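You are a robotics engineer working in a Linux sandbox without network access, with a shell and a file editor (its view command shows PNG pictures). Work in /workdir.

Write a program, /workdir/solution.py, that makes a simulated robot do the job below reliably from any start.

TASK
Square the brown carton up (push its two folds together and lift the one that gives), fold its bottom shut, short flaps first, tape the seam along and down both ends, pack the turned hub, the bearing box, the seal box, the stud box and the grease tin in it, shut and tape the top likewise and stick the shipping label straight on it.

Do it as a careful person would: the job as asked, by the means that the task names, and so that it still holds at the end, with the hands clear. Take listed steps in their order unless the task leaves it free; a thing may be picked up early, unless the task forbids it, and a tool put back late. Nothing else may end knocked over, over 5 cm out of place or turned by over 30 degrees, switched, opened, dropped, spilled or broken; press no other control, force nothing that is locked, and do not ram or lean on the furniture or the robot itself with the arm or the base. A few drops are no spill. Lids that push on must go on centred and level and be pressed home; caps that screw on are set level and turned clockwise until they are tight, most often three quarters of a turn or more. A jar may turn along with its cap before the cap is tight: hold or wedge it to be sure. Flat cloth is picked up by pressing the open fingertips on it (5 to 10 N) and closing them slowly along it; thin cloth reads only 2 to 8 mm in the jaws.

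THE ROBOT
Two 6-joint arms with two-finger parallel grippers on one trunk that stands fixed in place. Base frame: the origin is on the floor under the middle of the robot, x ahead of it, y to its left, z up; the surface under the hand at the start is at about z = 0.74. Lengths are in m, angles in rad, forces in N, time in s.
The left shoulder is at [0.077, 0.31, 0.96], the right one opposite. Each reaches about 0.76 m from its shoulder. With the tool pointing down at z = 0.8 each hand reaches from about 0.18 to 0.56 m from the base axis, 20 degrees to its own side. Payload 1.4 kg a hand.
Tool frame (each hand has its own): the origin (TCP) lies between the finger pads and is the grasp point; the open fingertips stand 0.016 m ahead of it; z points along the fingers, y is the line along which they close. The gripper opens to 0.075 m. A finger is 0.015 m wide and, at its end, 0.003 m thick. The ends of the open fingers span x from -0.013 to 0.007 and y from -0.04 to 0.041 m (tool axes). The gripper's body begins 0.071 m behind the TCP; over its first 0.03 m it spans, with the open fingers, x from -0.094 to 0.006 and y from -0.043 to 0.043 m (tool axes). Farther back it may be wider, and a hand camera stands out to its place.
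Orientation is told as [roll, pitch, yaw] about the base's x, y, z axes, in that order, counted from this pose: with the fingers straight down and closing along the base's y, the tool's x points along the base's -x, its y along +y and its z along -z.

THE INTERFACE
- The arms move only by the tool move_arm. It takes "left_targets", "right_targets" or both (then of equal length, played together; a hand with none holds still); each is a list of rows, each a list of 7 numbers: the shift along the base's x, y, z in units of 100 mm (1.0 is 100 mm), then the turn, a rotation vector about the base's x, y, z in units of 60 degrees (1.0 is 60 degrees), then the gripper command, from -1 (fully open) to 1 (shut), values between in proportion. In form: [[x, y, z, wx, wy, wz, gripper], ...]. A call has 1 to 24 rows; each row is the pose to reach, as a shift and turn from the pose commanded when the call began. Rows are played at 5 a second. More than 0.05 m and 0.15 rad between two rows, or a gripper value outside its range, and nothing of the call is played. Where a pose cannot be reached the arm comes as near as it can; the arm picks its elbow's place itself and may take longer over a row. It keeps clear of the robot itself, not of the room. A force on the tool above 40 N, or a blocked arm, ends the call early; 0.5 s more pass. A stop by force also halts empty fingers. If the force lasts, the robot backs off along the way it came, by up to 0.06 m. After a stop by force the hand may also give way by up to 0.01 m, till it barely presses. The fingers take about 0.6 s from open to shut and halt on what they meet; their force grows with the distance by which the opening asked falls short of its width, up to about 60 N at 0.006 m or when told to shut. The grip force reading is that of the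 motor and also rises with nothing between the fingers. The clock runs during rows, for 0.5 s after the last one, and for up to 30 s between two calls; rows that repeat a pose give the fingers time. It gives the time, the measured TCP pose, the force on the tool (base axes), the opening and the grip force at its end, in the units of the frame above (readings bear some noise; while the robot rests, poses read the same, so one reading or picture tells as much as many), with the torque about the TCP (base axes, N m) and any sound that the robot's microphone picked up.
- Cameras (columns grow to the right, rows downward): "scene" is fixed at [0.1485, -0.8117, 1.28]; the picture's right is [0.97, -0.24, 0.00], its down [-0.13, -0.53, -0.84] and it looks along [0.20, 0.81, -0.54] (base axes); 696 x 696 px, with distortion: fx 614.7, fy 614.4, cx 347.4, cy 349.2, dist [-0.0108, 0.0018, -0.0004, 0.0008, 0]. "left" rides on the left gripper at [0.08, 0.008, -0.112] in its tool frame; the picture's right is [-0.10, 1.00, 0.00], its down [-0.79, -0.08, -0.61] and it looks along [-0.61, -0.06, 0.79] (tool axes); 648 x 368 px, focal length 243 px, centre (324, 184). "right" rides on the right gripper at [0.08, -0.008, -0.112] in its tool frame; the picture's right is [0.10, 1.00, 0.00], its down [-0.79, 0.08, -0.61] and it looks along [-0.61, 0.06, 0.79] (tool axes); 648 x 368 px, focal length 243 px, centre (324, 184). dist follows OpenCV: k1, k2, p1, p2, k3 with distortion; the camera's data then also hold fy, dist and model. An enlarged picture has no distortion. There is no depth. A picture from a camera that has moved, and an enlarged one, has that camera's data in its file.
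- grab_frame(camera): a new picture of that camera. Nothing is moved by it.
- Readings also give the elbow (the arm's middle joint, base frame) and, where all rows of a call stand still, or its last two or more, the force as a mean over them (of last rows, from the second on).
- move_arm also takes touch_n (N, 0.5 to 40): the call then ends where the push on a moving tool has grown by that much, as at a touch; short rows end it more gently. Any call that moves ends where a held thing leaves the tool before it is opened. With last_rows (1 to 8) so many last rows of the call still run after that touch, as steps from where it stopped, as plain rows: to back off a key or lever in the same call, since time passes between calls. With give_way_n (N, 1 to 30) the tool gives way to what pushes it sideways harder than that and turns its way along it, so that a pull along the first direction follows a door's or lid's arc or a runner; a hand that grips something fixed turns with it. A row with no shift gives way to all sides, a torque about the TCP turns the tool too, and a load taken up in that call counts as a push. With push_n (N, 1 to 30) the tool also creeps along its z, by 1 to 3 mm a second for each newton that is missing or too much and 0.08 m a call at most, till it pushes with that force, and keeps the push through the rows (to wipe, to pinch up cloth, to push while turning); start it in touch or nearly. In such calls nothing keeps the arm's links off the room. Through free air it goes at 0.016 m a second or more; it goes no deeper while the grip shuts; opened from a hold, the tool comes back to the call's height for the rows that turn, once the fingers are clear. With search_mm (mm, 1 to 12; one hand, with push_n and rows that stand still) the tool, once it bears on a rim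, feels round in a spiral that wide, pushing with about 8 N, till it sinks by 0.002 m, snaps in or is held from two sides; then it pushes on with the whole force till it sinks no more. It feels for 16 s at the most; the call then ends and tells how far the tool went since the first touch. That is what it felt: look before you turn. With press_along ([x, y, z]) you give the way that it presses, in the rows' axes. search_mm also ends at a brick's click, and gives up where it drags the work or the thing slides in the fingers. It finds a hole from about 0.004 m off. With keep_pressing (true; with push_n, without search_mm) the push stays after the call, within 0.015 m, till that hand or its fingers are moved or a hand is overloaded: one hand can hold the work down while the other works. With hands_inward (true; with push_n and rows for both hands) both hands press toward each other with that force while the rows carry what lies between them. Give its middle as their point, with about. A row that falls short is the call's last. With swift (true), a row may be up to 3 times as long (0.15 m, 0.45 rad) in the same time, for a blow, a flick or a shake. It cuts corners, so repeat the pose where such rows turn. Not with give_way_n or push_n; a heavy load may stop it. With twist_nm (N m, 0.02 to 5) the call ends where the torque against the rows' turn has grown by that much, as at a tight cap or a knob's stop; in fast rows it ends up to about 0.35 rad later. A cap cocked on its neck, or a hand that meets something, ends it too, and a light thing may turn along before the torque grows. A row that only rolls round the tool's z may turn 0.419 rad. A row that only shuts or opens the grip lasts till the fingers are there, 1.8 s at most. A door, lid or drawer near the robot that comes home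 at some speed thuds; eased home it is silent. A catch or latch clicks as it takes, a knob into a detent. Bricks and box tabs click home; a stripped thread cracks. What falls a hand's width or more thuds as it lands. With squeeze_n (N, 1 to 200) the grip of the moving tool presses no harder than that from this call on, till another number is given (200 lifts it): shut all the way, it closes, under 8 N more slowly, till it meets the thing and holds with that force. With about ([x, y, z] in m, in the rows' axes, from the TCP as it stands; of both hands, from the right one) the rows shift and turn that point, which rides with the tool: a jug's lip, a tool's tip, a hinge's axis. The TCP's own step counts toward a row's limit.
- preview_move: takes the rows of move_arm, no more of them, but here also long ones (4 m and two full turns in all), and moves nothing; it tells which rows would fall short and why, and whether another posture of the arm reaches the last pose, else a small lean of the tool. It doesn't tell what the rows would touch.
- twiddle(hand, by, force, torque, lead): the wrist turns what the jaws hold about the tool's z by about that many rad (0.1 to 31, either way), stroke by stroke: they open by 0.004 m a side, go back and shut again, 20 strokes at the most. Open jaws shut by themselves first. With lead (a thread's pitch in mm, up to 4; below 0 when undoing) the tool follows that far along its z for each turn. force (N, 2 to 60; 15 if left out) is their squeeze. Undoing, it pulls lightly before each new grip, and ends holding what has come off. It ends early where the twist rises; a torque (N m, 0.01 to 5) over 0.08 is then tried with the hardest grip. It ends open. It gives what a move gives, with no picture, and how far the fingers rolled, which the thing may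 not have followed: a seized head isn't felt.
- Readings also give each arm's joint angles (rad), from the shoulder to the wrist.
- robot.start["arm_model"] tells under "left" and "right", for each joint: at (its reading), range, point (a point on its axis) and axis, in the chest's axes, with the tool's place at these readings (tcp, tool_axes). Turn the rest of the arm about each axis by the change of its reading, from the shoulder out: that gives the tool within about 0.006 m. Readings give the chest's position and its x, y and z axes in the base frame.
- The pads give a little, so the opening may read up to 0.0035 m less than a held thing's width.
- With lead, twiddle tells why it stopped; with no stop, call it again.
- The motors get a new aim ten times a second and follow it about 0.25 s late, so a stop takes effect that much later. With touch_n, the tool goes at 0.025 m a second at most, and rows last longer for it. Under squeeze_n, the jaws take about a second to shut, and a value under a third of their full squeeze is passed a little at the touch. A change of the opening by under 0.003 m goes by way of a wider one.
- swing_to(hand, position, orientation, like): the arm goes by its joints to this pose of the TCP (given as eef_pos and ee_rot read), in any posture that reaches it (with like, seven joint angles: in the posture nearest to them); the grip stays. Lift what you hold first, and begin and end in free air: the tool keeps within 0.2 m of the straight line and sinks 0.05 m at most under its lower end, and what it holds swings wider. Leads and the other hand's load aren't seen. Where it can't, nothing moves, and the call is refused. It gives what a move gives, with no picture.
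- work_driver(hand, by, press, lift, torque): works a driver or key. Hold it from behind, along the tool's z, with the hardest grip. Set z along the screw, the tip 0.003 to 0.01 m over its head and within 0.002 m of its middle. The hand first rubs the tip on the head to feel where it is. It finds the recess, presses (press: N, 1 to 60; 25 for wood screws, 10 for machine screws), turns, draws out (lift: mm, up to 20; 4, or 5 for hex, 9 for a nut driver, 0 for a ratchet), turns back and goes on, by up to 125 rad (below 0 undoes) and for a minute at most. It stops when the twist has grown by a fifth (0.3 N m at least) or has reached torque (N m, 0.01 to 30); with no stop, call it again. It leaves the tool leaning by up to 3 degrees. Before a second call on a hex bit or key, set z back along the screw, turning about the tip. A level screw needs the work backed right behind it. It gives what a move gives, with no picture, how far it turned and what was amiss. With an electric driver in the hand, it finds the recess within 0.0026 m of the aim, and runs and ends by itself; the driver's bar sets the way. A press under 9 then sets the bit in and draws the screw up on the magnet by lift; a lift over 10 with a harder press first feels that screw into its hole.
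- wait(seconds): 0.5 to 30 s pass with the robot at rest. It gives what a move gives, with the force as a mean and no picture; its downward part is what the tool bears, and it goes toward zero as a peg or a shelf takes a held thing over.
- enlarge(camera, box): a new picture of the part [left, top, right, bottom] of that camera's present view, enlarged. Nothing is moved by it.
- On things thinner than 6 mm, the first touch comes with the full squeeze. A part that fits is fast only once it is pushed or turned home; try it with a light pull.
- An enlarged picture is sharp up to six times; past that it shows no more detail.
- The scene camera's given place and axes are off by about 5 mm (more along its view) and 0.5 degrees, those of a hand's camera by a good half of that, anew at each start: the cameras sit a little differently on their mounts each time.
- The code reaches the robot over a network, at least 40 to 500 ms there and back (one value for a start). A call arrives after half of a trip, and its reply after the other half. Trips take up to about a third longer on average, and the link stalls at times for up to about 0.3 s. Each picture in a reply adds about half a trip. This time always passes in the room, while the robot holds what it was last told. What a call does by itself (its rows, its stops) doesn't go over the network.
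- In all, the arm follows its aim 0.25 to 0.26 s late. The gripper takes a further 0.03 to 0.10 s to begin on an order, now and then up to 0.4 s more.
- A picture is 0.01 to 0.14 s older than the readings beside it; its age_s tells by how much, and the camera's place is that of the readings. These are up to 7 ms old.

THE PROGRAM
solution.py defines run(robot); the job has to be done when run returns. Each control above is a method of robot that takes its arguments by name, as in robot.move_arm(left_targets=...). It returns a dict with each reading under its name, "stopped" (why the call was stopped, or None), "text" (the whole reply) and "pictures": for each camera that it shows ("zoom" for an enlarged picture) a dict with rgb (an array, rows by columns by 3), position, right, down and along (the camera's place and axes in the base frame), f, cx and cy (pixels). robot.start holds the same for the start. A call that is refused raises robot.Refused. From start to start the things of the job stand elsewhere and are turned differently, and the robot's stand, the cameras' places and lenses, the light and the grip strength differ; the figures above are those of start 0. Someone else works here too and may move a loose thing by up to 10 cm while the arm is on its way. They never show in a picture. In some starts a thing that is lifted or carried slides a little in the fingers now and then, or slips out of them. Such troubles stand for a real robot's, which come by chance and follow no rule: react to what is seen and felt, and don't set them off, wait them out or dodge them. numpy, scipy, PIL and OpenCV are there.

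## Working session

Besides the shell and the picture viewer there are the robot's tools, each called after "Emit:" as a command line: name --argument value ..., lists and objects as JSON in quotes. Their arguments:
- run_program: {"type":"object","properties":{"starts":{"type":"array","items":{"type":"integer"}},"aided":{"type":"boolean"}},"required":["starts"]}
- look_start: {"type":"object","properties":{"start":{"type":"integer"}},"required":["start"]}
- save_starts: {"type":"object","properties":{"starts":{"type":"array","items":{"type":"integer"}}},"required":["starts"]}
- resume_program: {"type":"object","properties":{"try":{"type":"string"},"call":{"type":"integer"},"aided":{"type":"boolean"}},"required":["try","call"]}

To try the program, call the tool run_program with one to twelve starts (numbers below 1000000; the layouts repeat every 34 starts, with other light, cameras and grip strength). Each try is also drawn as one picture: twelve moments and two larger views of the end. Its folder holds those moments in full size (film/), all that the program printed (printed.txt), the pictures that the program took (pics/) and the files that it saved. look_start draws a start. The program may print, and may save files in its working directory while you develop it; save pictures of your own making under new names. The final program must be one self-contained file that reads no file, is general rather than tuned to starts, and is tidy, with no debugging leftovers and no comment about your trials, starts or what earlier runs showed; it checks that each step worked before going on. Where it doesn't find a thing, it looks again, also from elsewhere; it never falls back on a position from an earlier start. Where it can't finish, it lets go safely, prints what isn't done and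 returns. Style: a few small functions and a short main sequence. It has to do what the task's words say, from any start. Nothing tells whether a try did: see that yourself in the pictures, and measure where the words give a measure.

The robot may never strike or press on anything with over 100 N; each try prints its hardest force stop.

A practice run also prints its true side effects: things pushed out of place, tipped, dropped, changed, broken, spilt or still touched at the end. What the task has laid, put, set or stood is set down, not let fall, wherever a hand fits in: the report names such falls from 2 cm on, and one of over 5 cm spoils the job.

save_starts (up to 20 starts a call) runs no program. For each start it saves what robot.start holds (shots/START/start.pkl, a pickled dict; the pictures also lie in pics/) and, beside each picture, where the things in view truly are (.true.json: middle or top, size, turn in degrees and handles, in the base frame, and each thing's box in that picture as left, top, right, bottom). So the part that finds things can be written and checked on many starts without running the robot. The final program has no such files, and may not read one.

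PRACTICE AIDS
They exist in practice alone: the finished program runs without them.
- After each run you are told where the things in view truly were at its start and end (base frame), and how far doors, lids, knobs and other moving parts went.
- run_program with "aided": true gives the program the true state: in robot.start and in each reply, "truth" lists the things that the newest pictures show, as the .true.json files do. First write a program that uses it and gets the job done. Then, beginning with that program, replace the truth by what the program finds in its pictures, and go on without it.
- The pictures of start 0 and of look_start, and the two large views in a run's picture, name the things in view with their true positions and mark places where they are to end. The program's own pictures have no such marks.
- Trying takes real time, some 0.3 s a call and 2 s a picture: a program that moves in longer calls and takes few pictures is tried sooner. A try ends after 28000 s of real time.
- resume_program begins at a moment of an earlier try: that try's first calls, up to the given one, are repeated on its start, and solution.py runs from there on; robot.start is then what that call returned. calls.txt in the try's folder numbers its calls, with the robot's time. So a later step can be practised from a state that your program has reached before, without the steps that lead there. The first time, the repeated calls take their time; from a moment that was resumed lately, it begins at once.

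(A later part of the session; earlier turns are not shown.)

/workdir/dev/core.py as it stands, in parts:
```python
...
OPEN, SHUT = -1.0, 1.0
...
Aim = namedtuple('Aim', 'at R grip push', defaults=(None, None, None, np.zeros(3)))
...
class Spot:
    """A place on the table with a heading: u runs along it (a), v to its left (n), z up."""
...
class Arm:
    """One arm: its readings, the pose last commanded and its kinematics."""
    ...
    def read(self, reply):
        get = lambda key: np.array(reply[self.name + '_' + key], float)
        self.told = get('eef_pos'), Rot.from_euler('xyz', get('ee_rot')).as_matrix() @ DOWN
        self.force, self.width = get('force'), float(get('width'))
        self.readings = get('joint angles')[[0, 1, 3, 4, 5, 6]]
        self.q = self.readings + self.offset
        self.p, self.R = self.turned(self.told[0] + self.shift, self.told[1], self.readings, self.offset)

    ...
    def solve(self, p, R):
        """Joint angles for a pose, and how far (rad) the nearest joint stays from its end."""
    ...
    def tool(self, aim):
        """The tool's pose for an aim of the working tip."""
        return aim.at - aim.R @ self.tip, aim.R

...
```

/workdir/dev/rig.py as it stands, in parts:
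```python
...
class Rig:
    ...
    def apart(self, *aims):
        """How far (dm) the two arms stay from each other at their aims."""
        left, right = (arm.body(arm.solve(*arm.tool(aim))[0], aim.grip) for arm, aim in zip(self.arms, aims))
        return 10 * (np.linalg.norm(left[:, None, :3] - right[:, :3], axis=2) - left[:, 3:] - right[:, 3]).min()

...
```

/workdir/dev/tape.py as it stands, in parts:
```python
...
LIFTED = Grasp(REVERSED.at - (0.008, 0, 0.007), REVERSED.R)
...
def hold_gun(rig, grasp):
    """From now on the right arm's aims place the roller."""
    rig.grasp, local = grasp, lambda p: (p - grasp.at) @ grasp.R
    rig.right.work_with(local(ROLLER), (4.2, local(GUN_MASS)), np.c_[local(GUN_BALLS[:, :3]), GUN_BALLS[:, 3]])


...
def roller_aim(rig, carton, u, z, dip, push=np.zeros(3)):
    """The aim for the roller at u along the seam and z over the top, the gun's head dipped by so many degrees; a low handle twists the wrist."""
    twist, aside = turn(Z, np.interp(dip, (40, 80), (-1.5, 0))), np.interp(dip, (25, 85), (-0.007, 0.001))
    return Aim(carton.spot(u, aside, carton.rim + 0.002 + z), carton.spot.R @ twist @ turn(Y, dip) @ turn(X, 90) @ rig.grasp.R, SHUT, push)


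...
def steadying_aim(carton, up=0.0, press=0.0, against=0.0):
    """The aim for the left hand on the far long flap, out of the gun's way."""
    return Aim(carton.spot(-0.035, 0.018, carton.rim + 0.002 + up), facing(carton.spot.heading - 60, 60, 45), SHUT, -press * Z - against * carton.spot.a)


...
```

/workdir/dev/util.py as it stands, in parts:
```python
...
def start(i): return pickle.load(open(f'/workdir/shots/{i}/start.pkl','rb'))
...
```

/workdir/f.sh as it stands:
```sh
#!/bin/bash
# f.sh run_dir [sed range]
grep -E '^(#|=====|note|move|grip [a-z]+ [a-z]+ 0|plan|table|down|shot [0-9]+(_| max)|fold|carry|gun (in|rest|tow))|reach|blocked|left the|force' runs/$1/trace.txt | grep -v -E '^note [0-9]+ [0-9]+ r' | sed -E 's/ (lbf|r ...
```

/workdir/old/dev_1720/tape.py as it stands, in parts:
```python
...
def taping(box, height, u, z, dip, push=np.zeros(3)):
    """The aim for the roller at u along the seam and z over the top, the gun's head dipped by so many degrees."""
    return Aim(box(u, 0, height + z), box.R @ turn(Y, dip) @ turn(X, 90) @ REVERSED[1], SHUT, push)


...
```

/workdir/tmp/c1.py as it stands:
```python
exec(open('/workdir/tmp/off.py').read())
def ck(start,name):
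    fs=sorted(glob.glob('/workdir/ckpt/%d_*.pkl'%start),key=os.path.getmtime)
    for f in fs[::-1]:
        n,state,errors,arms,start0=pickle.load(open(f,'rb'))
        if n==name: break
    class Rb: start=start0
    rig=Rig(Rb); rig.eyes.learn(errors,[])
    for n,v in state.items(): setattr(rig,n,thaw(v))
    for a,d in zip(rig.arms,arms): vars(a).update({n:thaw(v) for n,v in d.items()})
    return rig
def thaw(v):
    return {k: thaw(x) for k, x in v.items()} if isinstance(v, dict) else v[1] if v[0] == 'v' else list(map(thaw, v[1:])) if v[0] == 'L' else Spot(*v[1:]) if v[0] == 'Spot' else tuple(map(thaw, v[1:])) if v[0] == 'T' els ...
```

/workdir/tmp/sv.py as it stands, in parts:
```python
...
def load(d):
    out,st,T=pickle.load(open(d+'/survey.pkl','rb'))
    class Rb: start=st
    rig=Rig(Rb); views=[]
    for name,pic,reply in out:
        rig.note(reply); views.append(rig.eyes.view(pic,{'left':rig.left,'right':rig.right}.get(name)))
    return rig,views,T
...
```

View /workdir/tmp/m.png

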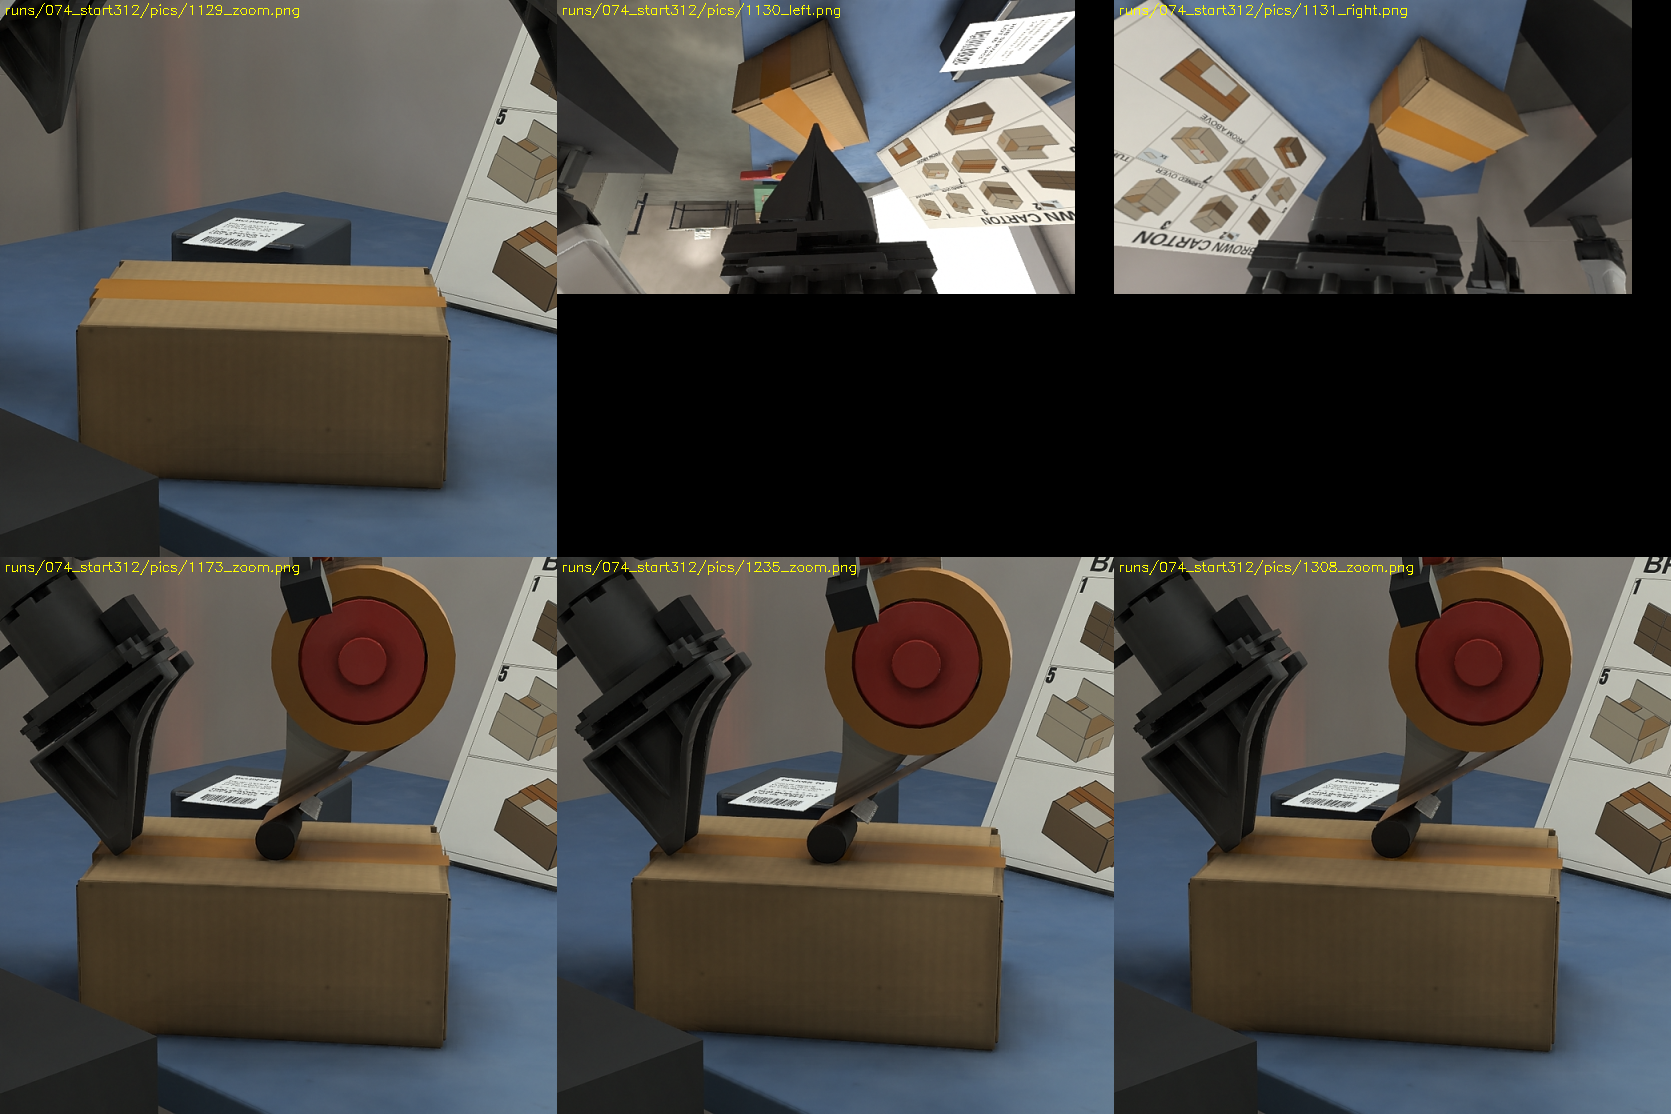

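```bash
cd /workdir; d=runs/074_start312; grep -B6 -A1 -E '^note tape the seam' $d/trace.txt | grep -v '^gun' | cut -c1-300 | head -50; grep -n -i -E 'reach' $d/calls.txt | tail -8 | cut -c1-300; cat tmp/f27.py; cat dev/eyes.py | sed -n '/^class Eyes/,$p'
```

```text
L t1624 at 518,-131,888 e 0,-4,3 d 0,-1,0 F -4,3,0 w0.2 c11/6 
R t1626 at 423,-204,843 e -4,2,-4 d -1,2,-1 F 0,-2,2 w21.5 c29/6  heard:rip, rip
R t1627 at 426,-205,844 e 16,-18,-3 d 8,8,-1 F -1,0,0 w21.5 c77/13 stopped in row 4 (left hand): the arm was blocked; the commanded pose is now the measured one
L t1628 at 482,-109,813 e 0,0,0 d 0,0,0 F 6,-3,-3 w0.2 c31/10 
R t1629 at 425,-205,844 e 0,0,0 d 0,0,0 F 0,1,0 w21.5 c11/3 
note tape the seam stopped in row 4 (left hand): the arm was blocked; the commanded pose is now the measured one
L t1631 at 497,-83,924 e -1,-2,3 d 0,-1,0 F -6,4,-1 w0.2 c9/6 
--
R t1721 at 386,-157,854 e 6,-2,5 d -1,0,0 F 0,0,-4 w21.6 c17/4 
R t1722 at 366,-132,850 e 2,0,3 d -1,0,0 F 0,-1,-4 w21.6 c16/5 
L t1724 at 441,-174,854 e -5,13,-7 d 1,4,0 F -30,22,2 w0.2 c27/11  the left forearm leant on something, up to 7 N:
L t1724 at 440,-174,856 e 0,0,0 d 0,0,0 F 3,-2,0 w0.2 c13/7 stopped (left hand): the arm was blocked; the commanded pose is now the measured one the left forearm leant on something, up to 4 N:
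note tape the seam the left forearm leant on something, up to 7 N
L t1727 at 453,-142,941 e -1,-1,-3 d 0,1,0 F 5,-2,0 w0.2 c15/7 
--
R t1824 at 404,-141,853 e 5,3,4 d -1,2,-2 F -1,-2,-4 w21.6 c39/5 
R t1826 at 383,-118,849 e 1,3,1 d -1,2,-3 F 0,-3,-3 w21.6 c36/5 
L t1827 at 512,-143,865 e 63,45,5 d -1,-2,8 F 3,-1,-1 w0.1 c88/8  left hand out of reach, approached as far as the arm can:row 3 (row 3: the arm would meet the other arm; short by 0.021 m and 0.07 rad) the left forearm leant on something, up to 7 N:
L t1828 at 515,-141,867 e 0,0,0 d 0,0,0 F -6,4,0 w0.1 c17/7  the left forearm leant on something, up to 6 N:
note tape the seam left hand out of reach, approached as far as the arm can
L t1830 at 515,-105,937 e -4,0,-19 d 1,2,0 F -2,1,0 w0.1 c31/10 
--
R t1921 at 401,-146,854 e 4,2,5 d -1,2,-2 F 1,-1,-6 w22.0 c38/5 
R t1922 at 382,-124,849 e 2,1,1 d -1,2,-2 F -1,-2,-3 w22.0 c36/5 
L t1923 at 525,-147,900 e 72,41,39 d -3,-6,7 F -4,4,-1 w0.0 c100/7  left hand out of reach, approached as far as the arm can:row 2 (row 2: the arm would meet the other arm; short by 0.01 m and 0.017 rad) the left forearm leant on something, up to 5 N:
L t1924 at 528,-145,901 e 0,0,0 d 0,0,0 F 4,-3,0 w0.0 c18/7  the left forearm leant on something, up to 5 N:
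note tape the seam left hand out of reach, approached as far as the arm can
L t1927 at 530,-109,981 e -2,1,-7 d 1,1,0 F 6,-3,0 w0.0 c23/8 
--
R t2080 at 389,-147,854 e 4,-1,5 d -2,2,-2 F 0,-2,-4 w21.9 c39/5 
R t2081 at 369,-123,851 e 1,1,3 d -2,1,-3 F 0,-1,-5 w21.9 c36/4 
L t2083 at 479,-156,849 e 36,29,-11 d 1,0,5 F 3,-1,0 w0.0 c63/9  left hand out of reach, approached as far as the arm can:row 4 (row 4: the arm would meet the other arm; short by 0.02 m and 0.052 rad) the left forearm leant on something, up to 6 N:
L t2083 at 481,-155,849 e 0,0,0 d 0,0,0 F 2,-2,0 w0.0 c16/7 
note tape the seam left hand out of reach, approached as far as the arm can
L t2086 at 488,-119,933 e -2,3,-6 d 1,1,0 F 5,-3,0 w0.0 c20/8 
--
R t2174 at 390,-146,853 e 4,3,3 d -2,2,-2 F 1,-1,-4 w21.6 c38/5 
R t2175 at 371,-124,848 e 1,2,1 d -1,3,-2 F -1,-2,-4 w21.6 c36/5 
L t2177 at 506,-148,864 e 55,36,3 d 0,-2,6 F 5,-2,0 w0.3 c76/8  left hand out of reach, approached as far as the arm can:row 3 (row 3: the arm would meet the other arm; short by 0.016 m and 0.035 rad) the left forearm leant on something, up to 5 N:
L t2177 at 507,-147,864 e 0,0,0 d 0,0,0 F 3,-1,0 w0.3 c16/7 
note tape the seam left hand out of reach, approached as far as the arm can
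L t2180 at 513,-115,962 e 0,-2,9 d -1,-2,0 F -4,3,-1 w0.3 c9/5 
exec(open('/workdir/tmp/rv.py').read())
import re,sys
for d in sorted(sum((glob.glob('runs/'+p) for p in sys.argv[1:]),[])):
    L=open(d+'/trace.txt').read().split('\n')
    for i,l in enumerate(L):
        m=re.match(r'shot (\d+)_right$',l)
        if m and L[i+1].startswith('note tape ['):
            k=int(m[1]); rig,views,c,T=rebuild(d,[k-2,k-1,k])
            if len(views)!=3: continue
            shut=c.bent((0,2),90); box,top=c.spot,c.rim+.002
            views=[aligned(v,shut.solids()) for v in views]
            out=[]; log=lambda *a: out.append(' '.join(map(str,a[1])))
            st=[([box(u, 0, top) for u in np.linspace(-0.09, 0.09, 10)], Z)]+[([box(end * (LONG + BOARD) / 2, 0, top - z) for z in (0.016, 0.026, 0.036)], end * box.a) for end in (1, -1)]
            for p,n in st: taped_share(views,np.array(p),n,box.n)
            old=[re.findall(r'-?\d+',x) for x in L[i+1:i+4]]
            print(d[5:8],d[14:],k,'top',min(map(int,old[0])),min(map(int,out[0].split())),'| R',*old[1],'>',out[1],'| L',*old[2],'>',out[2])
class Eyes:
    """The three cameras, with what is known of their errors: each arm's joints and mount, and the fixed one's place."""

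    def __init__(self, robot, arms):
        self.robot, self.arms, self.errors = robot, arms, np.zeros(len(CAMERA_DOUBT))
        self.usual = {arm: arm.levers(arm.solve(vec(0.38, arm.shoulder[1] / 2, 0.88), facing(0, 10))[0])[0] for arm in arms}
        cameras = {name: Camera(picture) for name, picture in robot.start['pictures'].items()}
        self.scene, self.casts = cameras['scene'], {name: colour_cast(camera) for name, camera in cameras.items()}

    def view(self, picture, holder=None):
        basis, at = np.zeros((6, len(self.errors))), np.array(picture['position'], float)
        if holder:
            (pivot, R), (shifts, turns), none = holder.told, holder.levers(holder.q), np.zeros((3, 3))
            first = 15 * self.arms.index(holder)
            basis[:, first:first + 15] = np.block([[shifts - self.usual[holder], np.eye(3), R, np.cross(R.T, pivot - at).T],
                                                   [turns, none, none, R]])
            view = View(picture, self.casts[holder.name], pivot, basis, vec(0.0015, 0.006) * (1 + 0.5 * holder.load[0] + 0.3 * np.linalg.norm(holder.aim.push)))
            for side in (1, -1):
                view.hide(pivot + (FINGER * (1, side, 1) + side * holder.width / 2 * Y) @ R.T)
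            view.hide(pivot + cuboid(PALM) @ R.T)
        else:
            basis[:, 30:] = np.eye(6)
            view = View(picture, self.casts['scene'], at, basis, (0.0005, 0.0005))
        view = view.moved(basis @ self.errors)
        for arm in self.arms:
            balls = arm.held if arm is holder else arm.balls(arm.q, jaws(arm.width))
            for ball in np.c_[arm.p + balls[:, :3] @ arm.R.T, balls[:, 3]] if arm is holder else balls:
                view.hide(ball[:3] + 1.1 * ball[3] * BALL)
        return view

    def hand(self, arm):
        return self.view(self.robot.grab_frame(camera=arm.name)['pictures'][arm.name], arm)

    def fixed(self):
        return self.view(self.robot.grab_frame(camera='scene')['pictures']['scene'])

    def close_up(self, at, size=0.5):
        """The fixed camera's view of a place, enlarged."""
        whole = vec(*self.scene.rgb.shape[1::-1])
        half = np.minimum(whole / whole.max() * size / 2 * self.scene.K[0, 0] / np.linalg.norm(at - self.scene.at), whole / 2)
        middle = np.clip(self.scene.project(at), half, whole - half)
        box = [int(v) for v in (*(middle - half), *(middle + half))]
        return self.view(self.robot.enlarge(camera='scene', box=box)['pictures']['zoom'])

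    def learn(self, errors, views):
        """Take over newly found errors; gives the views set right."""
        self.errors = self.errors + errors
        for k, arm in enumerate(self.arms):
            arm.offset = self.errors[15 * k:15 * k + 6]
            arm.shift = self.errors[15 * k + 6:15 * k + 9] - self.usual[arm] @ arm.offset
        return [view.moved(view.basis @ errors) for view in views]
```

```bash
cd /workdir; d=runs/074_start312; sed -n '1174,1180p' $d/calls.txt | cut -c1-300; cat dev/plan.py; cat > tmp/f42.py <<'E'
exec(open('/workdir/tmp/c1.py').read())
rig=ck(312,'tape2'); L,R=rig.arms
print('off',L.offset,L.shift,R.offset,R.shift); print(L.limits.T)
print(rig.taping.at,rig.taping.heading,rig.folding.at,rig.folding.heading)
print({k:(b.at.round(2),b.half.round(2)) for k,b in rig.blocks.items()})
hold_gun(rig,LIFTED)
for at,h in (((.439,-.226),-49),((.444,-.225),-51),((.452,-.226),-54),((.459,-.227),-56),((.42,-.2),-45)):
    c=rig.carton._replace(spot=Spot(at,h)); box=c.spot; height=c.rim+.002
    wait=Aim(box(-0.03, 0.12, height + 0.05),steadying_aim(c).R,SHUT); st=steadying_aim(c,.025)
    print(at,h,'room wait',L.solve(*L.tool(wait))[1].__round__(2),L.solve(*L.tool(wait))[0],'st',L.solve(*L.tool(st))[1].__round__(2),
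      'apart',[round(rig.apart(a,roller_aim(rig,c,*p)),2) for a in (wait,st) for p in ((-.025,.012,70),(-.075,.012,40),(-.128,.012,25),(-.118,-.04,25))])
E
OMP_NUM_THREADS=1 python3 tmp/f42.py
```

```text
1174 1717.1 s move_arm
1175 1718.5 s move_arm
1176 1719.5 s move_arm
1177 1720.7 s move_arm
1178 1722.1 s move_arm
1179 1723.8 s move_arm
1180 1724.5 s swing_to


SEALED = np.repeat([0.0, 90.0], 4)


def near_spots(x, y, way, ways):
    """Spots round a favoured one, the nearest first."""
    spots = [Spot((x + dx, y + dy), way + by) for dx in np.arange(-0.04, 0.101, 0.02) for dy in np.arange(-0.16, 0.121, 0.02) for by in ways]
    return sorted(spots, key=Spot((x, y), way).off)


def room(rig, blocks):
    """How far (dm) some blocks stay from the things that remain in their places."""
    return 10 * clearance(blocks, rig.others(('table', 'carton', *GOODS)))


def footing(rig, spot):
    """How far (dm) a standing carton stays from the table's near edge."""
    return 10 * (cuboid(spot.block((LONG, WIDE, HIGH)))[:, 0].min() - rig.low[0])


def both_ends_up(spot):
    return Carton(spot, True, 90, np.zeros(8)), Carton(spot, True, 90, SEALED)


def opening_station(rig):
    def eases(spot):
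        yield 30 * (min(spot(0.018, -0.132)[0], spot(0.28, -0.03)[0]) - rig.low[0]) - 0.2
        yield from (opening_hands(rig, spot.moved(0, v), gaping)[-1] for gaping, v in ((False, 0), (True, 0.014)))
        yield drag_holds(rig, rig.carton.base, spot)[1] - 0.05
        tube = flat_carton(spot.moved(0, 0.02)).opened(90)
        yield Carry(rig, tube, tube._replace(spot=rig.folding)).ease
    return best_of(near_spots(max(rig.low[0] + 0.15, 0.43), -0.17, -90, (0, -10, 10, -20, 20, -30)), eases, 0.07)


def folding_station(rig):
    """Where the short flaps are folded and the goods are packed."""
    def eases(spot):
        upturned, upright = both_ends_up(spot)
        yield footing(rig, spot) - 0.08
        yield room(rig, upright.bent(SHORTS, -80).boards()) - 0.1
        yield room(rig, upturned._replace(standing=False).boards()) - 0.05
        yield from (rig.ease(rig.right, berth_aim(upright, name, lean, up, 0), rig.others(['carton', 'table']))
                    for name, berth in BERTHS.items() for lean in berth.leans for up in (0, 0.09))
        for carton, first in ((upright, -60), (upturned, -25)):
            yield from (ease for _, ease in flap_styles(rig, carton, ((first,), (30,), (70,), (140,))).values())
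        taped, lying = both_ends_up(rig.taping), upright._replace(standing=False)
        yield from (Carry(rig, *ends).ease for ends in ((lying, upturned), (taped[0], lying), (lying, upright), (upright, taped[1]), (upturned, taped[0])))
    return best_of(near_spots(max(rig.low[0] + 0.13, 0.41), -0.17, -85, (0, -10, 10, -20)), eases, 0.06)


def taping_station(rig):
    """Where the long flaps are folded and taped."""
    L, R = rig.arms

    def eases(spot):
        yield np.interp(footing(rig, spot), (-0.35, -0.25, -0.06), (-0.1, 0.03, 0.06))
        yield room(rig, both_ends_up(spot)[1].boards()) - 0.1
        for carton in both_ends_up(spot)[::-1]:
            near = rig.others(['carton', 'roll', 'handle'])
            yield from (rig.ease(L, aim, near) for aim in (steadying_aim(carton, 0, 15, 3), astride_aim(carton, 0, 0.03, 16)))
            hold_gun(rig, LIFTED)
            rolling = [roller_aim(rig, carton, *pose) for pose in ROLLER_WAY]
            rolling = [rig.ease(R, aim, near) for aim in rolling] + [rig.apart(steadying_aim(carton), aim) - 0.42 for aim in rolling[-3:-1]]
            R.work_with(FINGERTIP)
            rig.grasp = None
            yield from rolling
            yield from (ease for _, ease in long_styles(rig, carton).values())
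        yield from (Carry(rig, carton, carton).ease for carton in both_ends_up(spot))
    return best_of(near_spots(max(rig.low[0] + 0.12, 0.4), -0.2, -50, (0, 8, 15, -8)), eases, 0.06)


def labelling_station(rig):
    def eases(spot):
        carton = rig.carton._replace(spot=spot)
        yield footing(rig, spot) + 0.12
        yield room(rig, carton.boards()) - 0.1
        yield label_style(rig, carton)[1]
        yield Carry(rig, rig.carton, carton).ease
    return best_of(near_spots(*rig.carton.spot.at[:2], rig.carton.spot.heading, (0, -10, 10)), eases, 0.06)


def plan_stations(rig):
    """Choose where to work on the carton; gives the zones that have to be free of goods."""
    with rig.ignoring(GOODS):
        rig.taping, c = taping_station(rig)
        rig.folding, b = folding_station(rig)
        rig.opening, a = opening_station(rig)
    log('plan', *('%.2f,%.2f,%.0f e%.2f |' % (*s.at[:2], s.heading, e) for s, e in ((rig.opening, a), (rig.folding, b), (rig.taping, c))))  # DEV
    dragged = [rig.carton.base.toward(rig.opening, share).block((0.39, 0.27, 0.1), 0.075) for share in (0.3, 0.6, 1)]
    return dragged + [rig.opening.block((0.38, 0.32, 0.1), 0, -0.01), rig.folding.block((0.4, 0.24, 0.1)), rig.taping.block((0.36, 0.22, 0.1))]
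off [-0.004  0.     0.019  0.084 -0.018  0.026] [ 0.026 -0.005 -0.001] [ 0.003  0.004 -0.008 -0.031  0.012  0.053] [-0.009 -0.008  0.001]
[[-2.583 -1.536  0.035 -1.536  0.035 -2.059]
 [ 3.019  2.059  3.054  1.536  3.107  2.059]]
[ 0.438 -0.22   0.74 ] -50.0 [ 0.448 -0.17   0.74 ] -75.0
{'table': (array([0.72, 0.  , 0.64]), array([0.4, 1. , 0.1])), 'bench': (array([0.  , 0.  , 0.77]), array([0.16, 0.48, 0.1 ])), 'carton': (array([ 0.44, -0.23,  0.82]), array([0.11, 0.08, 0.08])), 'feeder': (array([ 0.64, -0.02,  0.78]), array([0.06, 0.06, 0.04])), 'label': (array([ 0.58, -0.04,  0.78]), array([0.02, 0.03, 0.04])), 'leaflet': (array([0.92, 0.  , 0.84]), array([0.1 , 1.  , 0.18])), 'roll': (array([ 0.48, -0.67,  0.77]), array([0.08, 0.06, 0.03])), 'handle': (array([ 0.34, -0.74,  0.76]), array([0.07, 0.01, 0.02]))}
(0.439, -0.226) -49 room wait -0.41 [ 0.533  1.361  0.24   1.207  0.558 -0.398] st 0.35 apart [np.float64(0.92), np.float64(0.86), np.float64(0.96), np.float64(1.1), np.float64(0.02), np.float64(0.18), np.float64(0.68), np.float64(0.68)]
(0.444, -0.225) -51 room wait -0.55 [ 0.528  1.365  0.24   1.265  0.546 -0.47 ] st 0.1 apart [np.float64(0.92), np.float64(0.77), np.float64(0.82), np.float64(0.97), np.float64(0.02), np.float64(0.18), np.float64(0.48), np.float64(0.68)]
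(0.452, -0.226) -54 room wait -0.79 [ 0.526  1.372  0.24   1.347  0.533 -0.574] st -0.28 apart [np.float64(0.94), np.float64(0.67), np.float64(0.62), np.float64(0.78), np.float64(0.1), np.float64(0.05), np.float64(0.24), np.float64(0.43)]
(0.459, -0.227) -56 room wait -0.98 [ 0.524  1.377  0.24   1.404  0.528 -0.646] st -0.42 apart [np.float64(0.97), np.float64(0.62), np.float64(0.51), np.float64(0.61), np.float64(0.22), np.float64(-0.05), np.float64(0.09), np.float64(0.31)]
(0.42, -0.2) -45 room wait 0.39 [ 0.509  1.071  0.796  0.875  0.574 -0.318] st 0.65 apart [np.float64(0.93), np.float64(1.03), np.float64(1.18), np.float64(1.4), np.float64(0.02), np.float64(0.18), np.float64(0.68), np.float64(0.68)]
```

```bash
cd /workdir; cat > tmp/f43.py <<'E'
exec(open('/workdir/tmp/c1.py').read())
import sys
def recs(d):
    f=open(d+'/views.pkl','rb')
    while True:
        try: yield pickle.load(f)
        except EOFError: return
for d in sorted(glob.glob('/workdir/runs/074*')):
    st=pickle.load(open(d+'/start.pkl','rb'))
    out=[]
    for side in ('left','right'):
        A=Arm(side,st); D=[]; lo=9
        for r in recs(d):
            A.read(r[3]); q,room=A.solve(*A.told); b=A.readings[2]-.2402
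            rad=lambda b: np.sqrt(.264**2+.2522**2+2*.264*.2522*np.cos(b))
            D.append(rad(q[2]-.2402)-rad(b)); lo=min(lo,b)
            if '312' in d and side=='left' and b<.45 and r[2]=='left': print(r[0],round(r[3]['time']),A.readings,q,np.round(r[3]['left_elbow'],2))
        out.append('%s %.1f±%.1f min bend %.2f'%(side,1000*np.mean(D),1000*np.std(D),lo))
    print(d[-3:],*out)
E
OMP_NUM_THREADS=1 python3 tmp/f43.py
```

```text
308 left -0.3±0.2 min bend 0.33 right -0.2±0.2 min bend 0.17
309 left -0.2±0.2 min bend 0.23 right -0.2±0.2 min bend 0.36
310 left -0.1±0.2 min bend 0.07 right -0.1±0.2 min bend 0.34
235_left 289 [ 1.187  1.367  0.62   0.518  1.803 -1.236] [ 1.187  1.365  0.624  0.515  1.802 -1.237] [0.16 0.04 1.01]
277_left 356 [0.63  1.4   0.52  0.12  1.101 0.438] [0.631 1.399 0.523 0.118 1.1   0.438] [0.29 0.13 1.  ]
292_left 372 [0.616 1.374 0.564 0.117 1.094 0.443] [0.617 1.373 0.565 0.117 1.095 0.443] [0.29 0.14 1.01]
393_left 504 [ 0.595  0.988  0.531  0.731  0.705 -0.628] [ 0.596  0.991  0.526  0.734  0.704 -0.628] [0.26 0.17 1.1 ]
415_left 534 [ 0.747  0.942  0.557  0.663  0.89  -0.567] [ 0.746  0.943  0.558  0.661  0.89  -0.568] [0.23 0.14 1.11]
512_left 670 [ 0.695  1.04   0.588  0.764  0.668 -0.068] [ 0.694  1.042  0.586  0.765  0.666 -0.07 ] [0.25 0.14 1.09]
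575_left 772 [ 0.831  0.983  0.44   1.227  1.445 -0.511] [ 0.831  0.983  0.439  1.226  1.446 -0.513] [0.22 0.12 1.11]
583_left 782 [ 0.815  0.895  0.428  1.288  1.447 -0.529] [ 0.815  0.893  0.435  1.284  1.446 -0.53 ] [0.21 0.13 1.13]
607_left 811 [ 0.827  1.031  0.506  1.096  1.375 -0.499] [ 0.827  1.025  0.517  1.089  1.377 -0.5  ] [0.23 0.12 1.1 ]
648_left 884 [ 0.859  0.899  0.627  1.126  1.463 -0.813] [ 0.857  0.898  0.631  1.123  1.462 -0.814] [0.21 0.13 1.12]
660_left 898 [ 0.838  0.942  0.482  1.288  1.456 -0.845] [ 0.839  0.941  0.485  1.287  1.457 -0.845] [0.22 0.13 1.11]
1011_left 1377 [ 0.639  1.049  0.55   0.714  0.834 -0.737] [ 0.638  1.046  0.558  0.709  0.834 -0.736] [0.26 0.15 1.09]
1034_left 1410 [ 0.764  1.089  0.536  0.754  0.942 -0.688] [ 0.764  1.091  0.533  0.755  0.942 -0.689] [0.24 0.12 1.08]
1109_left 1519 [ 0.71   1.127  0.667  0.661  0.658 -0.14 ] [ 0.71   1.128  0.667  0.662  0.658 -0.142] [0.26 0.13 1.07]
1182_left 1633 [ 0.482  1.121  0.564  1.009  0.618 -0.248] [ 0.482  1.118  0.57   1.005  0.618 -0.247] [0.29 0.18 1.07]
1249_left 1729 [ 0.604  1.079  0.607  0.841  0.543 -0.211] [ 0.604  1.073  0.62   0.833  0.543 -0.21 ] [0.27 0.16 1.08]
1322_left 1832 [ 0.504  1.042  0.614  0.761  0.635 -0.204] [ 0.503  1.046  0.61   0.764  0.634 -0.206] [0.28 0.18 1.09]
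1393_left 1928 [ 0.501  0.995  0.614  0.686  0.651 -0.178] [ 0.5    0.995  0.613  0.687  0.65  -0.179] [0.27 0.18 1.1 ]
1496_left 2088 [ 0.552  1.033  0.672  0.763  0.63  -0.22 ] [ 0.551  1.033  0.673  0.761  0.628 -0.222] [0.27 0.17 1.1 ]
1563_left 2182 [ 0.522  1.07   0.529  0.836  0.634 -0.25 ] [ 0.521  1.071  0.531  0.835  0.633 -0.249] [0.28 0.18 1.09]
312 left -0.2±0.2 min bend 0.19 right -0.1±0.2 min bend 0.32
315 left -0.2±0.2 min bend 0.13 right -0.2±0.2 min bend 0.35
325 left -0.2±0.2 min bend 0.26 right -0.2±0.2 min bend 0.36
326 left -0.1±0.2 min bend 0.29 right 0.1±0.3 min bend 0.42
327 left -0.1±0.3 min bend 0.53 right -0.2±0.2 min bend 0.54
328 left -0.1±0.2 min bend 0.17 right -0.2±0.2 min bend 0.35
329 left -0.2±0.2 min bend 0.23 right -0.2±0.2 min bend 0.17
330 left -0.2±0.2 min bend 0.21 right -0.2±0.2 min bend 0.29
334 left -0.2±0.2 min bend 0.18 right -0.1±0.3 min bend 0.23
```

```bash
cd /workdir; ./f.sh 074_start328 | grep -v -E '^(##|shot|fold|carry|note tape \[)' | cut -c1-150 | head -90; cat dev/goods.py
```

```text
# red tape 0.580,-0.710,15 
# shipping 0.616,-0.090,-88 err 4,2,-0
table [ 0.314 -0.95 ] [0.762 0.3  ]
# stud box 0.429,-0.113,137 err 0,3,0
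# seal box 0.407,0.104,-4 err 2,4,-1
# bearing  0.382,-0.005,72 err 0,4,1
# grease t 0.625,0.027,-7 err 4,2,-0
# turned h 0.490,0.024,-6 err 2,3,-0
===== room t=40.50 cpu 12 05:51:54
gun rest [ 0.414 -0.7    0.74 ] 20.0 0.12
gun tow -0.12 0.1 [ 0.414 -0.7    0.74 ] 20.0
# red tape 0.580,-0.710,14 err -2,-4,0
# red tape 0.426,-0.702,20 err -2,-3,0
plan 0.46,-0.31,-110 e-0.04 | 0.44,-0.19,-75 e0.05 | 0.45,-0.18,-42 e0.05 |
move left bearing box 0 0.1
# bearing  0.382,-0.007,-19 err 0,2,-0
grip bearing box 0.0512
down [ 0.42  -0.105  0.128]
# bearing  0.362,0.200,-1 err 2,6,-1
move left stud box 35 0.1
# stud box 0.430,-0.114,135 err 1,2,-2
grip stud box 0.0417
down [12.71  -3.844 15.39 ]
# stud box 0.465,0.161,89 err -5,-31,-1
move left turned hub 0 0.1
# turned h 0.491,0.024,-7 err 3,3,-0
grip turned hub 0.0388
down [-0.303 -0.634 -1.767]
# turned h 0.540,0.215,-7 err 3,3,-0
===== square t=219.70 cpu 37 05:55:44
L t291 at 377,-297,762 e 12,-9,10 d -3,-2,0 F 0,-1,0 w0.3 c107/20 stopped in row 23 (left hand): the arm was blocked; the commanded pose is now the me
note square the carton up stopped in row 23 (left hand): the arm was blocked; the commanded pose is now the measured one
L t311 at 376,-289,762 e 16,-7,10 d -3,-3,1 F 0,-1,0 w0.3 c108/20 stopped in row 24 (left hand): the arm was blocked; the commanded pose is now the me
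note square the carton up stopped in row 24 (left hand): the arm was blocked; the commanded pose is now the measured one
===== stand t=356.50 cpu 46 05:57:50
===== short t=403.10 cpu 49 05:58:34
===== long t=430.70 cpu 51 05:59:05
===== tape t=489.80 cpu 54 05:59:56
# red tape 0.432,-0.694,16 err -2,-2,1
gun in hand 0.398 T-0.2
gun in hand 0.408 T-0.6
gun in hand 0.408 T-0.0
# red tape 0.414,-0.702,20 err -2,-2,0
===== flip t=631.40 cpu 58 06:03:05
===== pack t=678.10 cpu 61 06:04:19
move left turned hub 0 0.1
# turned h 0.537,0.221,-7 err 0,9,-0
grip turned hub 0.0391
L t716 at 517,157,833 e 117,137,4 d -1,-1,29 F 3,0,-1 w0.0 c183/30 stopped in row 4 (left hand): the held thing left the tool; the commanded pose is n
note pack the turned hub stopped in row 4 (left hand): the held thing left the tool; the commanded pose is now the measured one
move left turned hub 0 0.1
# turned h 0.533,0.209,-7 err 3,4,-0
grip turned hub 0.0389
down [ 1.725 -1.932  2.422]
# turned h 0.403,0.019,-7 err 2,4,0
# turned h 0.403,0.018,-8 err 2,3,0
grip turned hub 0.039
down [ 1.625  0.315 -2.025]
# bearing  0.361,0.201,-1 err 1,7,-1
grip bearing box 0.0514
down [ 0.223 -0.169 -2.747]
# seal box 0.475,0.152,86 err 9,8,-4
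note pack the seal box the seal box has been moved
move slide left seal box [0.475 0.032 0.74 ] 44.0 -0.07
note FAIL pack Stuck('the seal box is out of reach') [('until', 1298), ('<lambda>', 2211), ('pack_good', 2193), ('hand_over', 2171), ('slide_good', 21


Berth = namedtuple('Berth', 'u v z way leans tilt')
BERTHS = {'turned hub': Berth(0, -0.025, 0.003, 180, (0, 12), 0), 'bearing box': Berth(0.06, 0.006, 0.006, 0, (30,), 7),
          'seal box': Berth(-0.06, 0.006, 0.006, 180, (30,), 7), 'stud box': Berth(0, 0.037, 0.005, 180, (0, 11), 16),
          'grease tin': Berth(0.002, 0.027, 0.034, 180, (0, 16), 7)}
WEIGHTS = {'turned hub': 1.8, 'bearing box': 1.2, 'seal box': 0.7, 'stud box': 1.2, 'grease tin': 0.7}
LEANS, SKEWS = (0, 20, 35, 46, 52), (0, 15, -15)
SLIDING = ((25, 0), (38, 0), (44, 0), (52, 0), (50, -90), (50, 90), (62, -90), (62, 90))


def girth(name):
    return 0.037 if name == 'turned hub' else GOODS[name][1]


def grip_aim(name, spot, lean, up=0.0, slack=0.03):
    """The aim for a hand round a good; the jaws close across the spot's heading. What goes to the carton's ends juts out ahead."""
    faced, back = facing(spot.heading, lean), 0.0005 * min(lean, BERTHS[name].leans[0])
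    return Aim(spot(-back, 0, up + (0.0345 if name == 'turned hub' else 0.024)) + faced @ FINGERTIP, faced, jaws(girth(name) + slack))


def hover_aim(name, spot, lean):
    """The aim for a hand whose camera has the good in view."""
    return grip_aim(name, spot.moved(-0.06 * sincos(lean)[0]), lean, 0.07)


def holds(name, spot, skews=(0,)):
    """The spot with all headings at which a hand can close on the good."""
    ways = range(0, 360, 20 if name in ROUND else 180 if name == 'stud box' else 90)
    return [spot.moved(degrees=way + skew) for skew in (skews[:1] if name in ROUND else skews) for way in ways]


def beside(rig, *but):
    """The known things, the carton as its single boards."""
    return rig.others(('carton', *but)) + rig.boards


def handy(rig, arm, name, spots, lean):
    """Of these spots, the first at which an arm can easily hold a good; and that ease."""
    near, loose = beside(rig, name), beside(rig, name, 'table')

    def eases(spot):
        low = grip_aim(name, spot, lean)
        yield from (rig.ease(arm, aim, near) for aim in (low, grip_aim(name, spot, lean, 0.07)))
        yield 10 * gap(arm.balls(arm.solve(*arm.tool(low))[0], low.grip)[-2:], loose)
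        yield rig.ease(arm, hover_aim(name, spot, lean), near)
        yield rig.apart(*(low if each is arm else parked(each) for each in rig.arms)) - 0.65
    return best_of(spots, eases, 0.1)


def taking(rig, arm, name, leans, place=None):
    """The easiest hold and lean with which an arm can take a good where it stands, or at a place; and that ease."""
    def eases(way):
        yield min(handy(rig, arm, name, [way[0]], way[1])[1], 0.1) - 0.0015 * way[2]
    ways = [(spot, lean, abs(skew)) for skew in SKEWS[:1 if name in ROUND else 3] for lean in leans for spot in holds(name, place or rig.goods[name], (skew,))]
    (spot, lean, _), ease = best_of(ways, eases, 0.1)
    return spot, lean, ease


def free_spots(rig, name, favoured, taboo=()):
    """Places for a good, well apart from all else, the nearest to a favoured one first."""
    places = within(table_places(0.02), rig.low + 0.042, rig.high - (0.045, 0.05))
    blocks = rig.others((name, 'table', 'leaflet'))
    places = [at for at in places if gap(np.r_[at, 0.058][None], blocks) > 0 and (not taboo or gap(np.r_[at, 0.046][None], taboo) > 0)]
    return [Spot(at, 0) for at in sorted(places, key=lambda at: np.linalg.norm(at[:2] - favoured))]


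def approach_good(rig, arm, name, aim):
    """Bring a hand over a good and make sure that it still stands where it stood."""
    before, other = rig.goods[name], rig.arms[arm is rig.left]
    rig.arrive({other: parked(other), arm: aim}, name, lambda: np.linalg.norm(see_good(rig, name, before, arm).at - before.at) > 0.02)
    return rig.goods[name]


def take_good(rig, arm, name, spot, lean):
    now = approach_good(rig, arm, name, hover_aim(name, spot, lean))
    spot = min(holds(name, now if name not in ROUND else Spot(now.at, spot.heading), SKEWS), key=spot.off)
    for up in (0.03, 0.0):
        rig.follow({arm: [grip_aim(name, spot, lean, up)]}, speed=0.1)
        rig.settle(arm, within=0.002)
    rig.go(arm, grip=SHUT, hold=3)
    log('grip', name, arm.width)  # DEV
    if not -0.008 < arm.width - girth(name) < (0.016 if name == 'stud box' else 0.006):
        raise Upset(f'the {name} is not in the hand')
    arm.work_with(FINGERTIP, (WEIGHTS[name], np.zeros(3)), (0, 0, 0.005, 0.035))
    rig.carried = name, spot, lean
    del rig.blocks[name]
    rig.shift(arm, 0.07 * Z, speed=0.12)
    log('grip sag', (arm.at - arm.aim.at) * 1000)  # DEV


def lower_good(rig, arm, aim, over):
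    """Lower the held good by aims that are given for a height and a slack of the jaws; tells whether it got right down."""
    shut = lambda up: aim(up, 0)._replace(grip=SHUT)
    for up in (over, 0.012):
        rig.follow({arm: [shut(up)]}, speed=0.1)
        rig.settle(arm, within=0.002, tries=3 if up > 0.03 else 1)
    rig.follow({arm: [shut(0.004), shut(-0.003)]}, speed=0.04, hold=1)
    log('down', (arm.at - shut(0).at) * 1000)  # DEV
    return arm.at[2] < shut(0).at[2] + 0.007


def release_good(rig, arm, aim, away):
    arm.work_with(FINGERTIP)
    rig.follow({arm: [aim(0, 0)._replace(grip=SHUT)]})
    rig.follow({arm: [aim(0, 0.013)]}, hold=2)
    rig.follow({arm: [aim(0.035, 0.013), away]}, speed=0.1)


def set_down(rig, arm, place=None):
    """Set the held good down on a place, or else where it was taken."""
    name, taken, lean = rig.carried
    place = place or taken
    rig.travel({arm: grip_aim(name, place, lean, 0.07)._replace(grip=SHUT)})
    aim = lambda up, slack: grip_aim(name, place, lean, up, slack)
    lower_good(rig, arm, aim, 0.04)
    release_good(rig, arm, aim, hover_aim(name, place, lean))
    see_good(rig, name, place, arm)


def sliding_aims(name, start, goal, faced):
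    """The aims that slide a good: a steep fingertip drags it by its top, two also turn it; a flat one pushes it from behind."""
    way, steep = unit(goal.at - start.at), faced[2, 2] < -0.75
    balls, hold = hand_balls(0), GOODS[name][2] * Z if steep else 0.017 * Z
    balls[:, :3] = start.at + (balls[:, :3] - FINGERTIP) @ faced.T
    while not steep and gap(balls + np.r_[hold, 0], [start.block(GOODS[name])]) < 0.008:
        hold = hold - 0.004 * way
    grip = jaws(0.034 * (abs(goal.heading - start.heading) > 20))
    aim = lambda spot, by=0, press=0, pull=0: Aim(spot.at + hold + by, spot.R @ start.R.T @ faced, grip, pull * way - steep * press * Z)
    return [aim(start, 0.04 * Z), aim(start, 0.012 * steep * Z), aim(start, 0, 5), aim(start, 0, 5, 2), aim(goal, 0.012 * way, 5, 2),
            aim(goal, 0, 5), aim(goal, 0.003 * Z), aim(goal, 0.06 * Z)]


def slide_way(rig, name):
    """With which arm, held how, and to where a good can best be slid, straight or round a corner; and how easy that is."""
    spot, near, loose = rig.goods[name], beside(rig, name), beside(rig, name, 'table')

    def eases(way):
        arm, faced, stops = way
        for start, goal in zip((spot, *stops), stops):
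            yield 10 * min(*(goal.at[:2] - rig.low), *(rig.high - goal.at[:2])) - 0.3
            if goal not in free:
                free[goal] = clearance([start.toward(goal, share).block(GOODS[name]) for share in (0.35, 0.7, 1)], loose)
            yield 10 * free[goal] + 0.04
            for aim in sliding_aims(name, start, goal, faced)[:5:2]:
                yield rig.ease(arm, aim, near)
                yield 10 * gap(np.r_[aim.at, 0.007][None], loose)
        if goal not in taken:
            taken[goal] = max(taking(rig, taker, name, LEANS, goal)[2] for taker in rig.arms)
        yield taken[goal]
    shifted = lambda start, far, way: Spot(start.at + far * turn(Z, way) @ X, spot.heading)
    paths, free, taken = [(shifted(spot, far, way),) for far in (0.05, 0.08, 0.11) for way in range(90, 271, 30)], {}, {}
    paths += [(corner, shifted(corner, far, 180)) for aside in (0.06, 0.09, 0.12, 0.17, 0.22)
              for corner in (shifted(spot, aside, 90), shifted(spot, aside, -90)) for far in (0.08, 0.12)]
    ways = [(arm, facing(heading(spot.at - arm.shoulder) + off, *style), stops)
            for stops in paths for style in SLIDING for arm in rig.arms for off in (0, -25, 25)]
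    turned = [shifted(spot, far, way).moved(degrees=by) for far in (0.02, 0.04) for way in range(0, 360, 45) for by in (50, -50, 70, -70)]
    ways += [(arm, facing(heading(spot.at - arm.shoulder) - 0.5 * (goal.heading - spot.heading), *style), (goal,))
             for goal in turned * (name == 'stud box') for style in SLIDING[:2] for arm in rig.arms]
    failed = lambda way: any(np.abs(way[1] - faced).max() < 0.1 and at.off(spot) < 0.015 for faced, at in rig.slides)
    (arm, faced, stops), ease = best_of([way for way in ways if not failed(way)], eases, 0.07)
    return arm, faced, stops[0], ease


def slide_good(rig, name):
    """Slide a good that no hand can close on to a better place."""
    arm, faced, goal, ease = slide_way(rig, name)
    log('move slide', arm.name, name, goal.at, np.degrees(np.arccos(-faced[2, 2])).round(), round(ease, 2))  # DEV
    if ease < -0.06:
        raise Stuck(f'the {name} is out of reach')
    spot = approach_good(rig, arm, name, Aim(rig.goods[name](0, 0, 0.07), faced, SHUT))
    rig.slides.append((faced, spot))
    aims = sliding_aims(name, spot, goal, faced)
    for aim in aims[:2]:
        rig.follow({arm: [aim]}, speed=0.1)
        rig.settle(arm, within=0.002)
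    rig.follow({arm: aims[2:3]}, speed=0.05, hold=1)
    rig.follow({arm: aims[3:5]}, speed=0.05, hold=1)
    shot(rig, 'slid', goal.at, .25)  # DEV
    rig.follow({arm: aims[5:]}, speed=0.05)
    rig.travel({arm: Aim(goal(0, 0, 0.08))})
    see_good(rig, name, goal, arm)


def move_good(rig, arm, name, targets):
    """Have an arm take a good to the first of some spots that it reaches well; tells whether it could."""
    def eases(lean):
        yield taking(rig, arm, name, [lean])[2]
        yield handy(rig, arm, name, places, lean)[1]
    places = [spot for target in targets for spot in holds(name, target)]
    lean, ease = best_of(LEANS, eases, 0.1)
    log('move', arm.name, name, lean, round(ease, 2))  # DEV
    if ease > 0.02:
        place = handy(rig, arm, name, places, lean)[0]
        take_good(rig, arm, name, *taking(rig, arm, name, [lean])[:2])
        set_down(rig, arm, place)
    return ease > 0.02


def put_aside(rig, name, zones):
    return move_good(rig, rig.left, name, free_spots(rig, name, (0.36, 0.2), zones)[:25])


def relay_spots(rig, arm, name, leans):
    """A few spots at which an arm could take a good with ease."""
    spots = []
    for free in free_spots(rig, name, (rig.low[0] + 0.08, 0.02), [rig.goods[name].block((0.001, 0.001, 0.01))]):
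        way, far = heading(free.at - arm.shoulder), np.linalg.norm((free.at - arm.shoulder)[:2])
        found = [handy(rig, arm, name, [free.moved(degrees=way + by) for by in (0, 30, -30, 60, -60, 90, -90)], lean)
                 for lean in leans if far < 0.48 + 0.0033 * lean]
        spots += [spot for spot, ease in found if ease > 0.07][:1]
        if len(spots) > 7:
            break
    return spots


def clear_relay(rig, name, leans):
    """Move another good off the place where the left hand would put one for the right; tells whether it could."""
    with rig.ignoring(GOODS):
        spots = [spot for spot in relay_spots(rig, rig.right, name, leans) if spot.at[1] > rig.carton.spot.at[1]]
    zones = [spot.block((0.13, 0.13, 0.1)) for spot in spots[:1]]
    crowd = [each for each in rig.goods if each != name and zones and clearance([rig.blocks[each]], zones) < 0]
    return any(put_aside(rig, each, zones) for each in crowd)


def hand_over(rig, arm, name, leans):
    """Tells whether an arm can take a good with one of these leans; if not, the good is moved to or toward where it can."""
    if taking(rig, arm, name, leans)[2] > 0.04:
        return True
    other = rig.arms[arm is rig.left]
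    brings = lambda mover, wanted: taking(rig, mover, name, LEANS)[2] > 0.02 and move_good(rig, mover, name, relay_spots(rig, arm, name, wanted))
    clears = lambda wanted: arm is rig.right and clear_relay(rig, name, wanted)
    if not (brings(other, leans) or clears(leans) or brings(arm, leans) or clears(LEANS[:4]) or brings(other, LEANS[:4])):
        slide_good(rig, name)
    return False


def berth_aim(carton, name, lean, up, slack, aside=0.0):
    """The aim for a good over its berth; those at the ends are pushed up to the wall as they come down."""
    u, v, z, way, leans, tilt = BERTHS[name]
    spot = carton.spot.moved(u + aside, v, way).moved(np.interp(up, (0.004, 0.012), (0.02 * (leans[0] > 0), 0)))
    tilted = turn(carton.spot.a, tilt)
    aim = grip_aim(name, spot, lean, 0, slack)
    rise = z + up + abs(sincos(tilt)[0]) * GOODS[name][1] / 2
    return Aim(spot(0, 0, rise) + tilted @ (aim.at - spot.at), tilted @ aim.R, aim.grip)


def pack_good(rig, name):
    R, leans = rig.right, BERTHS[name].leans
    for arm in rig.arms:
        if len(arm.held) and not (arm is R and rig.carried[0] == name and rig.carried[2] in leans):
            set_down(rig, arm)
    if not len(R.held):
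        until(rig, 'spread the short flaps', lambda: max(rig.carton.flaps[SHORTS]) < -22, lambda: spread(rig), 4)
        bring(rig, rig.folding)
        if not hand_over(rig, R, name, leans):
            return
        take_good(rig, R, name, *taking(rig, R, name, leans)[:2])
    lean = rig.carried[2]
    rig.travel({R: berth_aim(rig.carton, name, lean, 0.19 - BERTHS[name].z, 0)._replace(grip=SHUT)})
    carton = see_carton(rig)
    park(rig, rig.left)
    for over, aside in ((0.15 - BERTHS[name].z, 0), (0.025, 0.009), (0.025, -0.009), (0.025, 0)):
        aim = lambda up, slack: berth_aim(carton, name, lean, up, slack, aside)
        if lower_good(rig, R, aim, over):
            break
    release_good(rig, R, aim, aim(0.18 - BERTHS[name].z, 0.013))
    del rig.goods[name]
    rig.eyes.hand(R); log('shot', last_pic(), in_box(carton))  # DEV


def pack(rig):
    for name in BERTHS:
        until(rig, f'pack the {name}', lambda: name not in rig.goods, lambda: pack_good(rig, name), 12)


def stow(rig, zones):
    """Put the goods out of the zones in which the carton is to be worked, and within reach of the left hand."""
    L = rig.left

    def step(name):
        for arm in rig.arms:
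            if len(arm.held):
                set_down(rig, arm)
        if hand_over(rig, L, name, LEANS) and not put_aside(rig, name, zones):
            slide_good(rig, name)

    def clear(name):
        return name in rig.blocks and clearance([rig.blocks[name]], zones) > 0.002 and np.linalg.norm((rig.goods[name].at - L.shoulder)[:2]) < 0.665

    for name in sorted(GOODS, key=lambda name: rig.goods[name].at[0]):
        until(rig, f'move the {name} aside', lambda: clear(name), lambda: step(name), 6)
```

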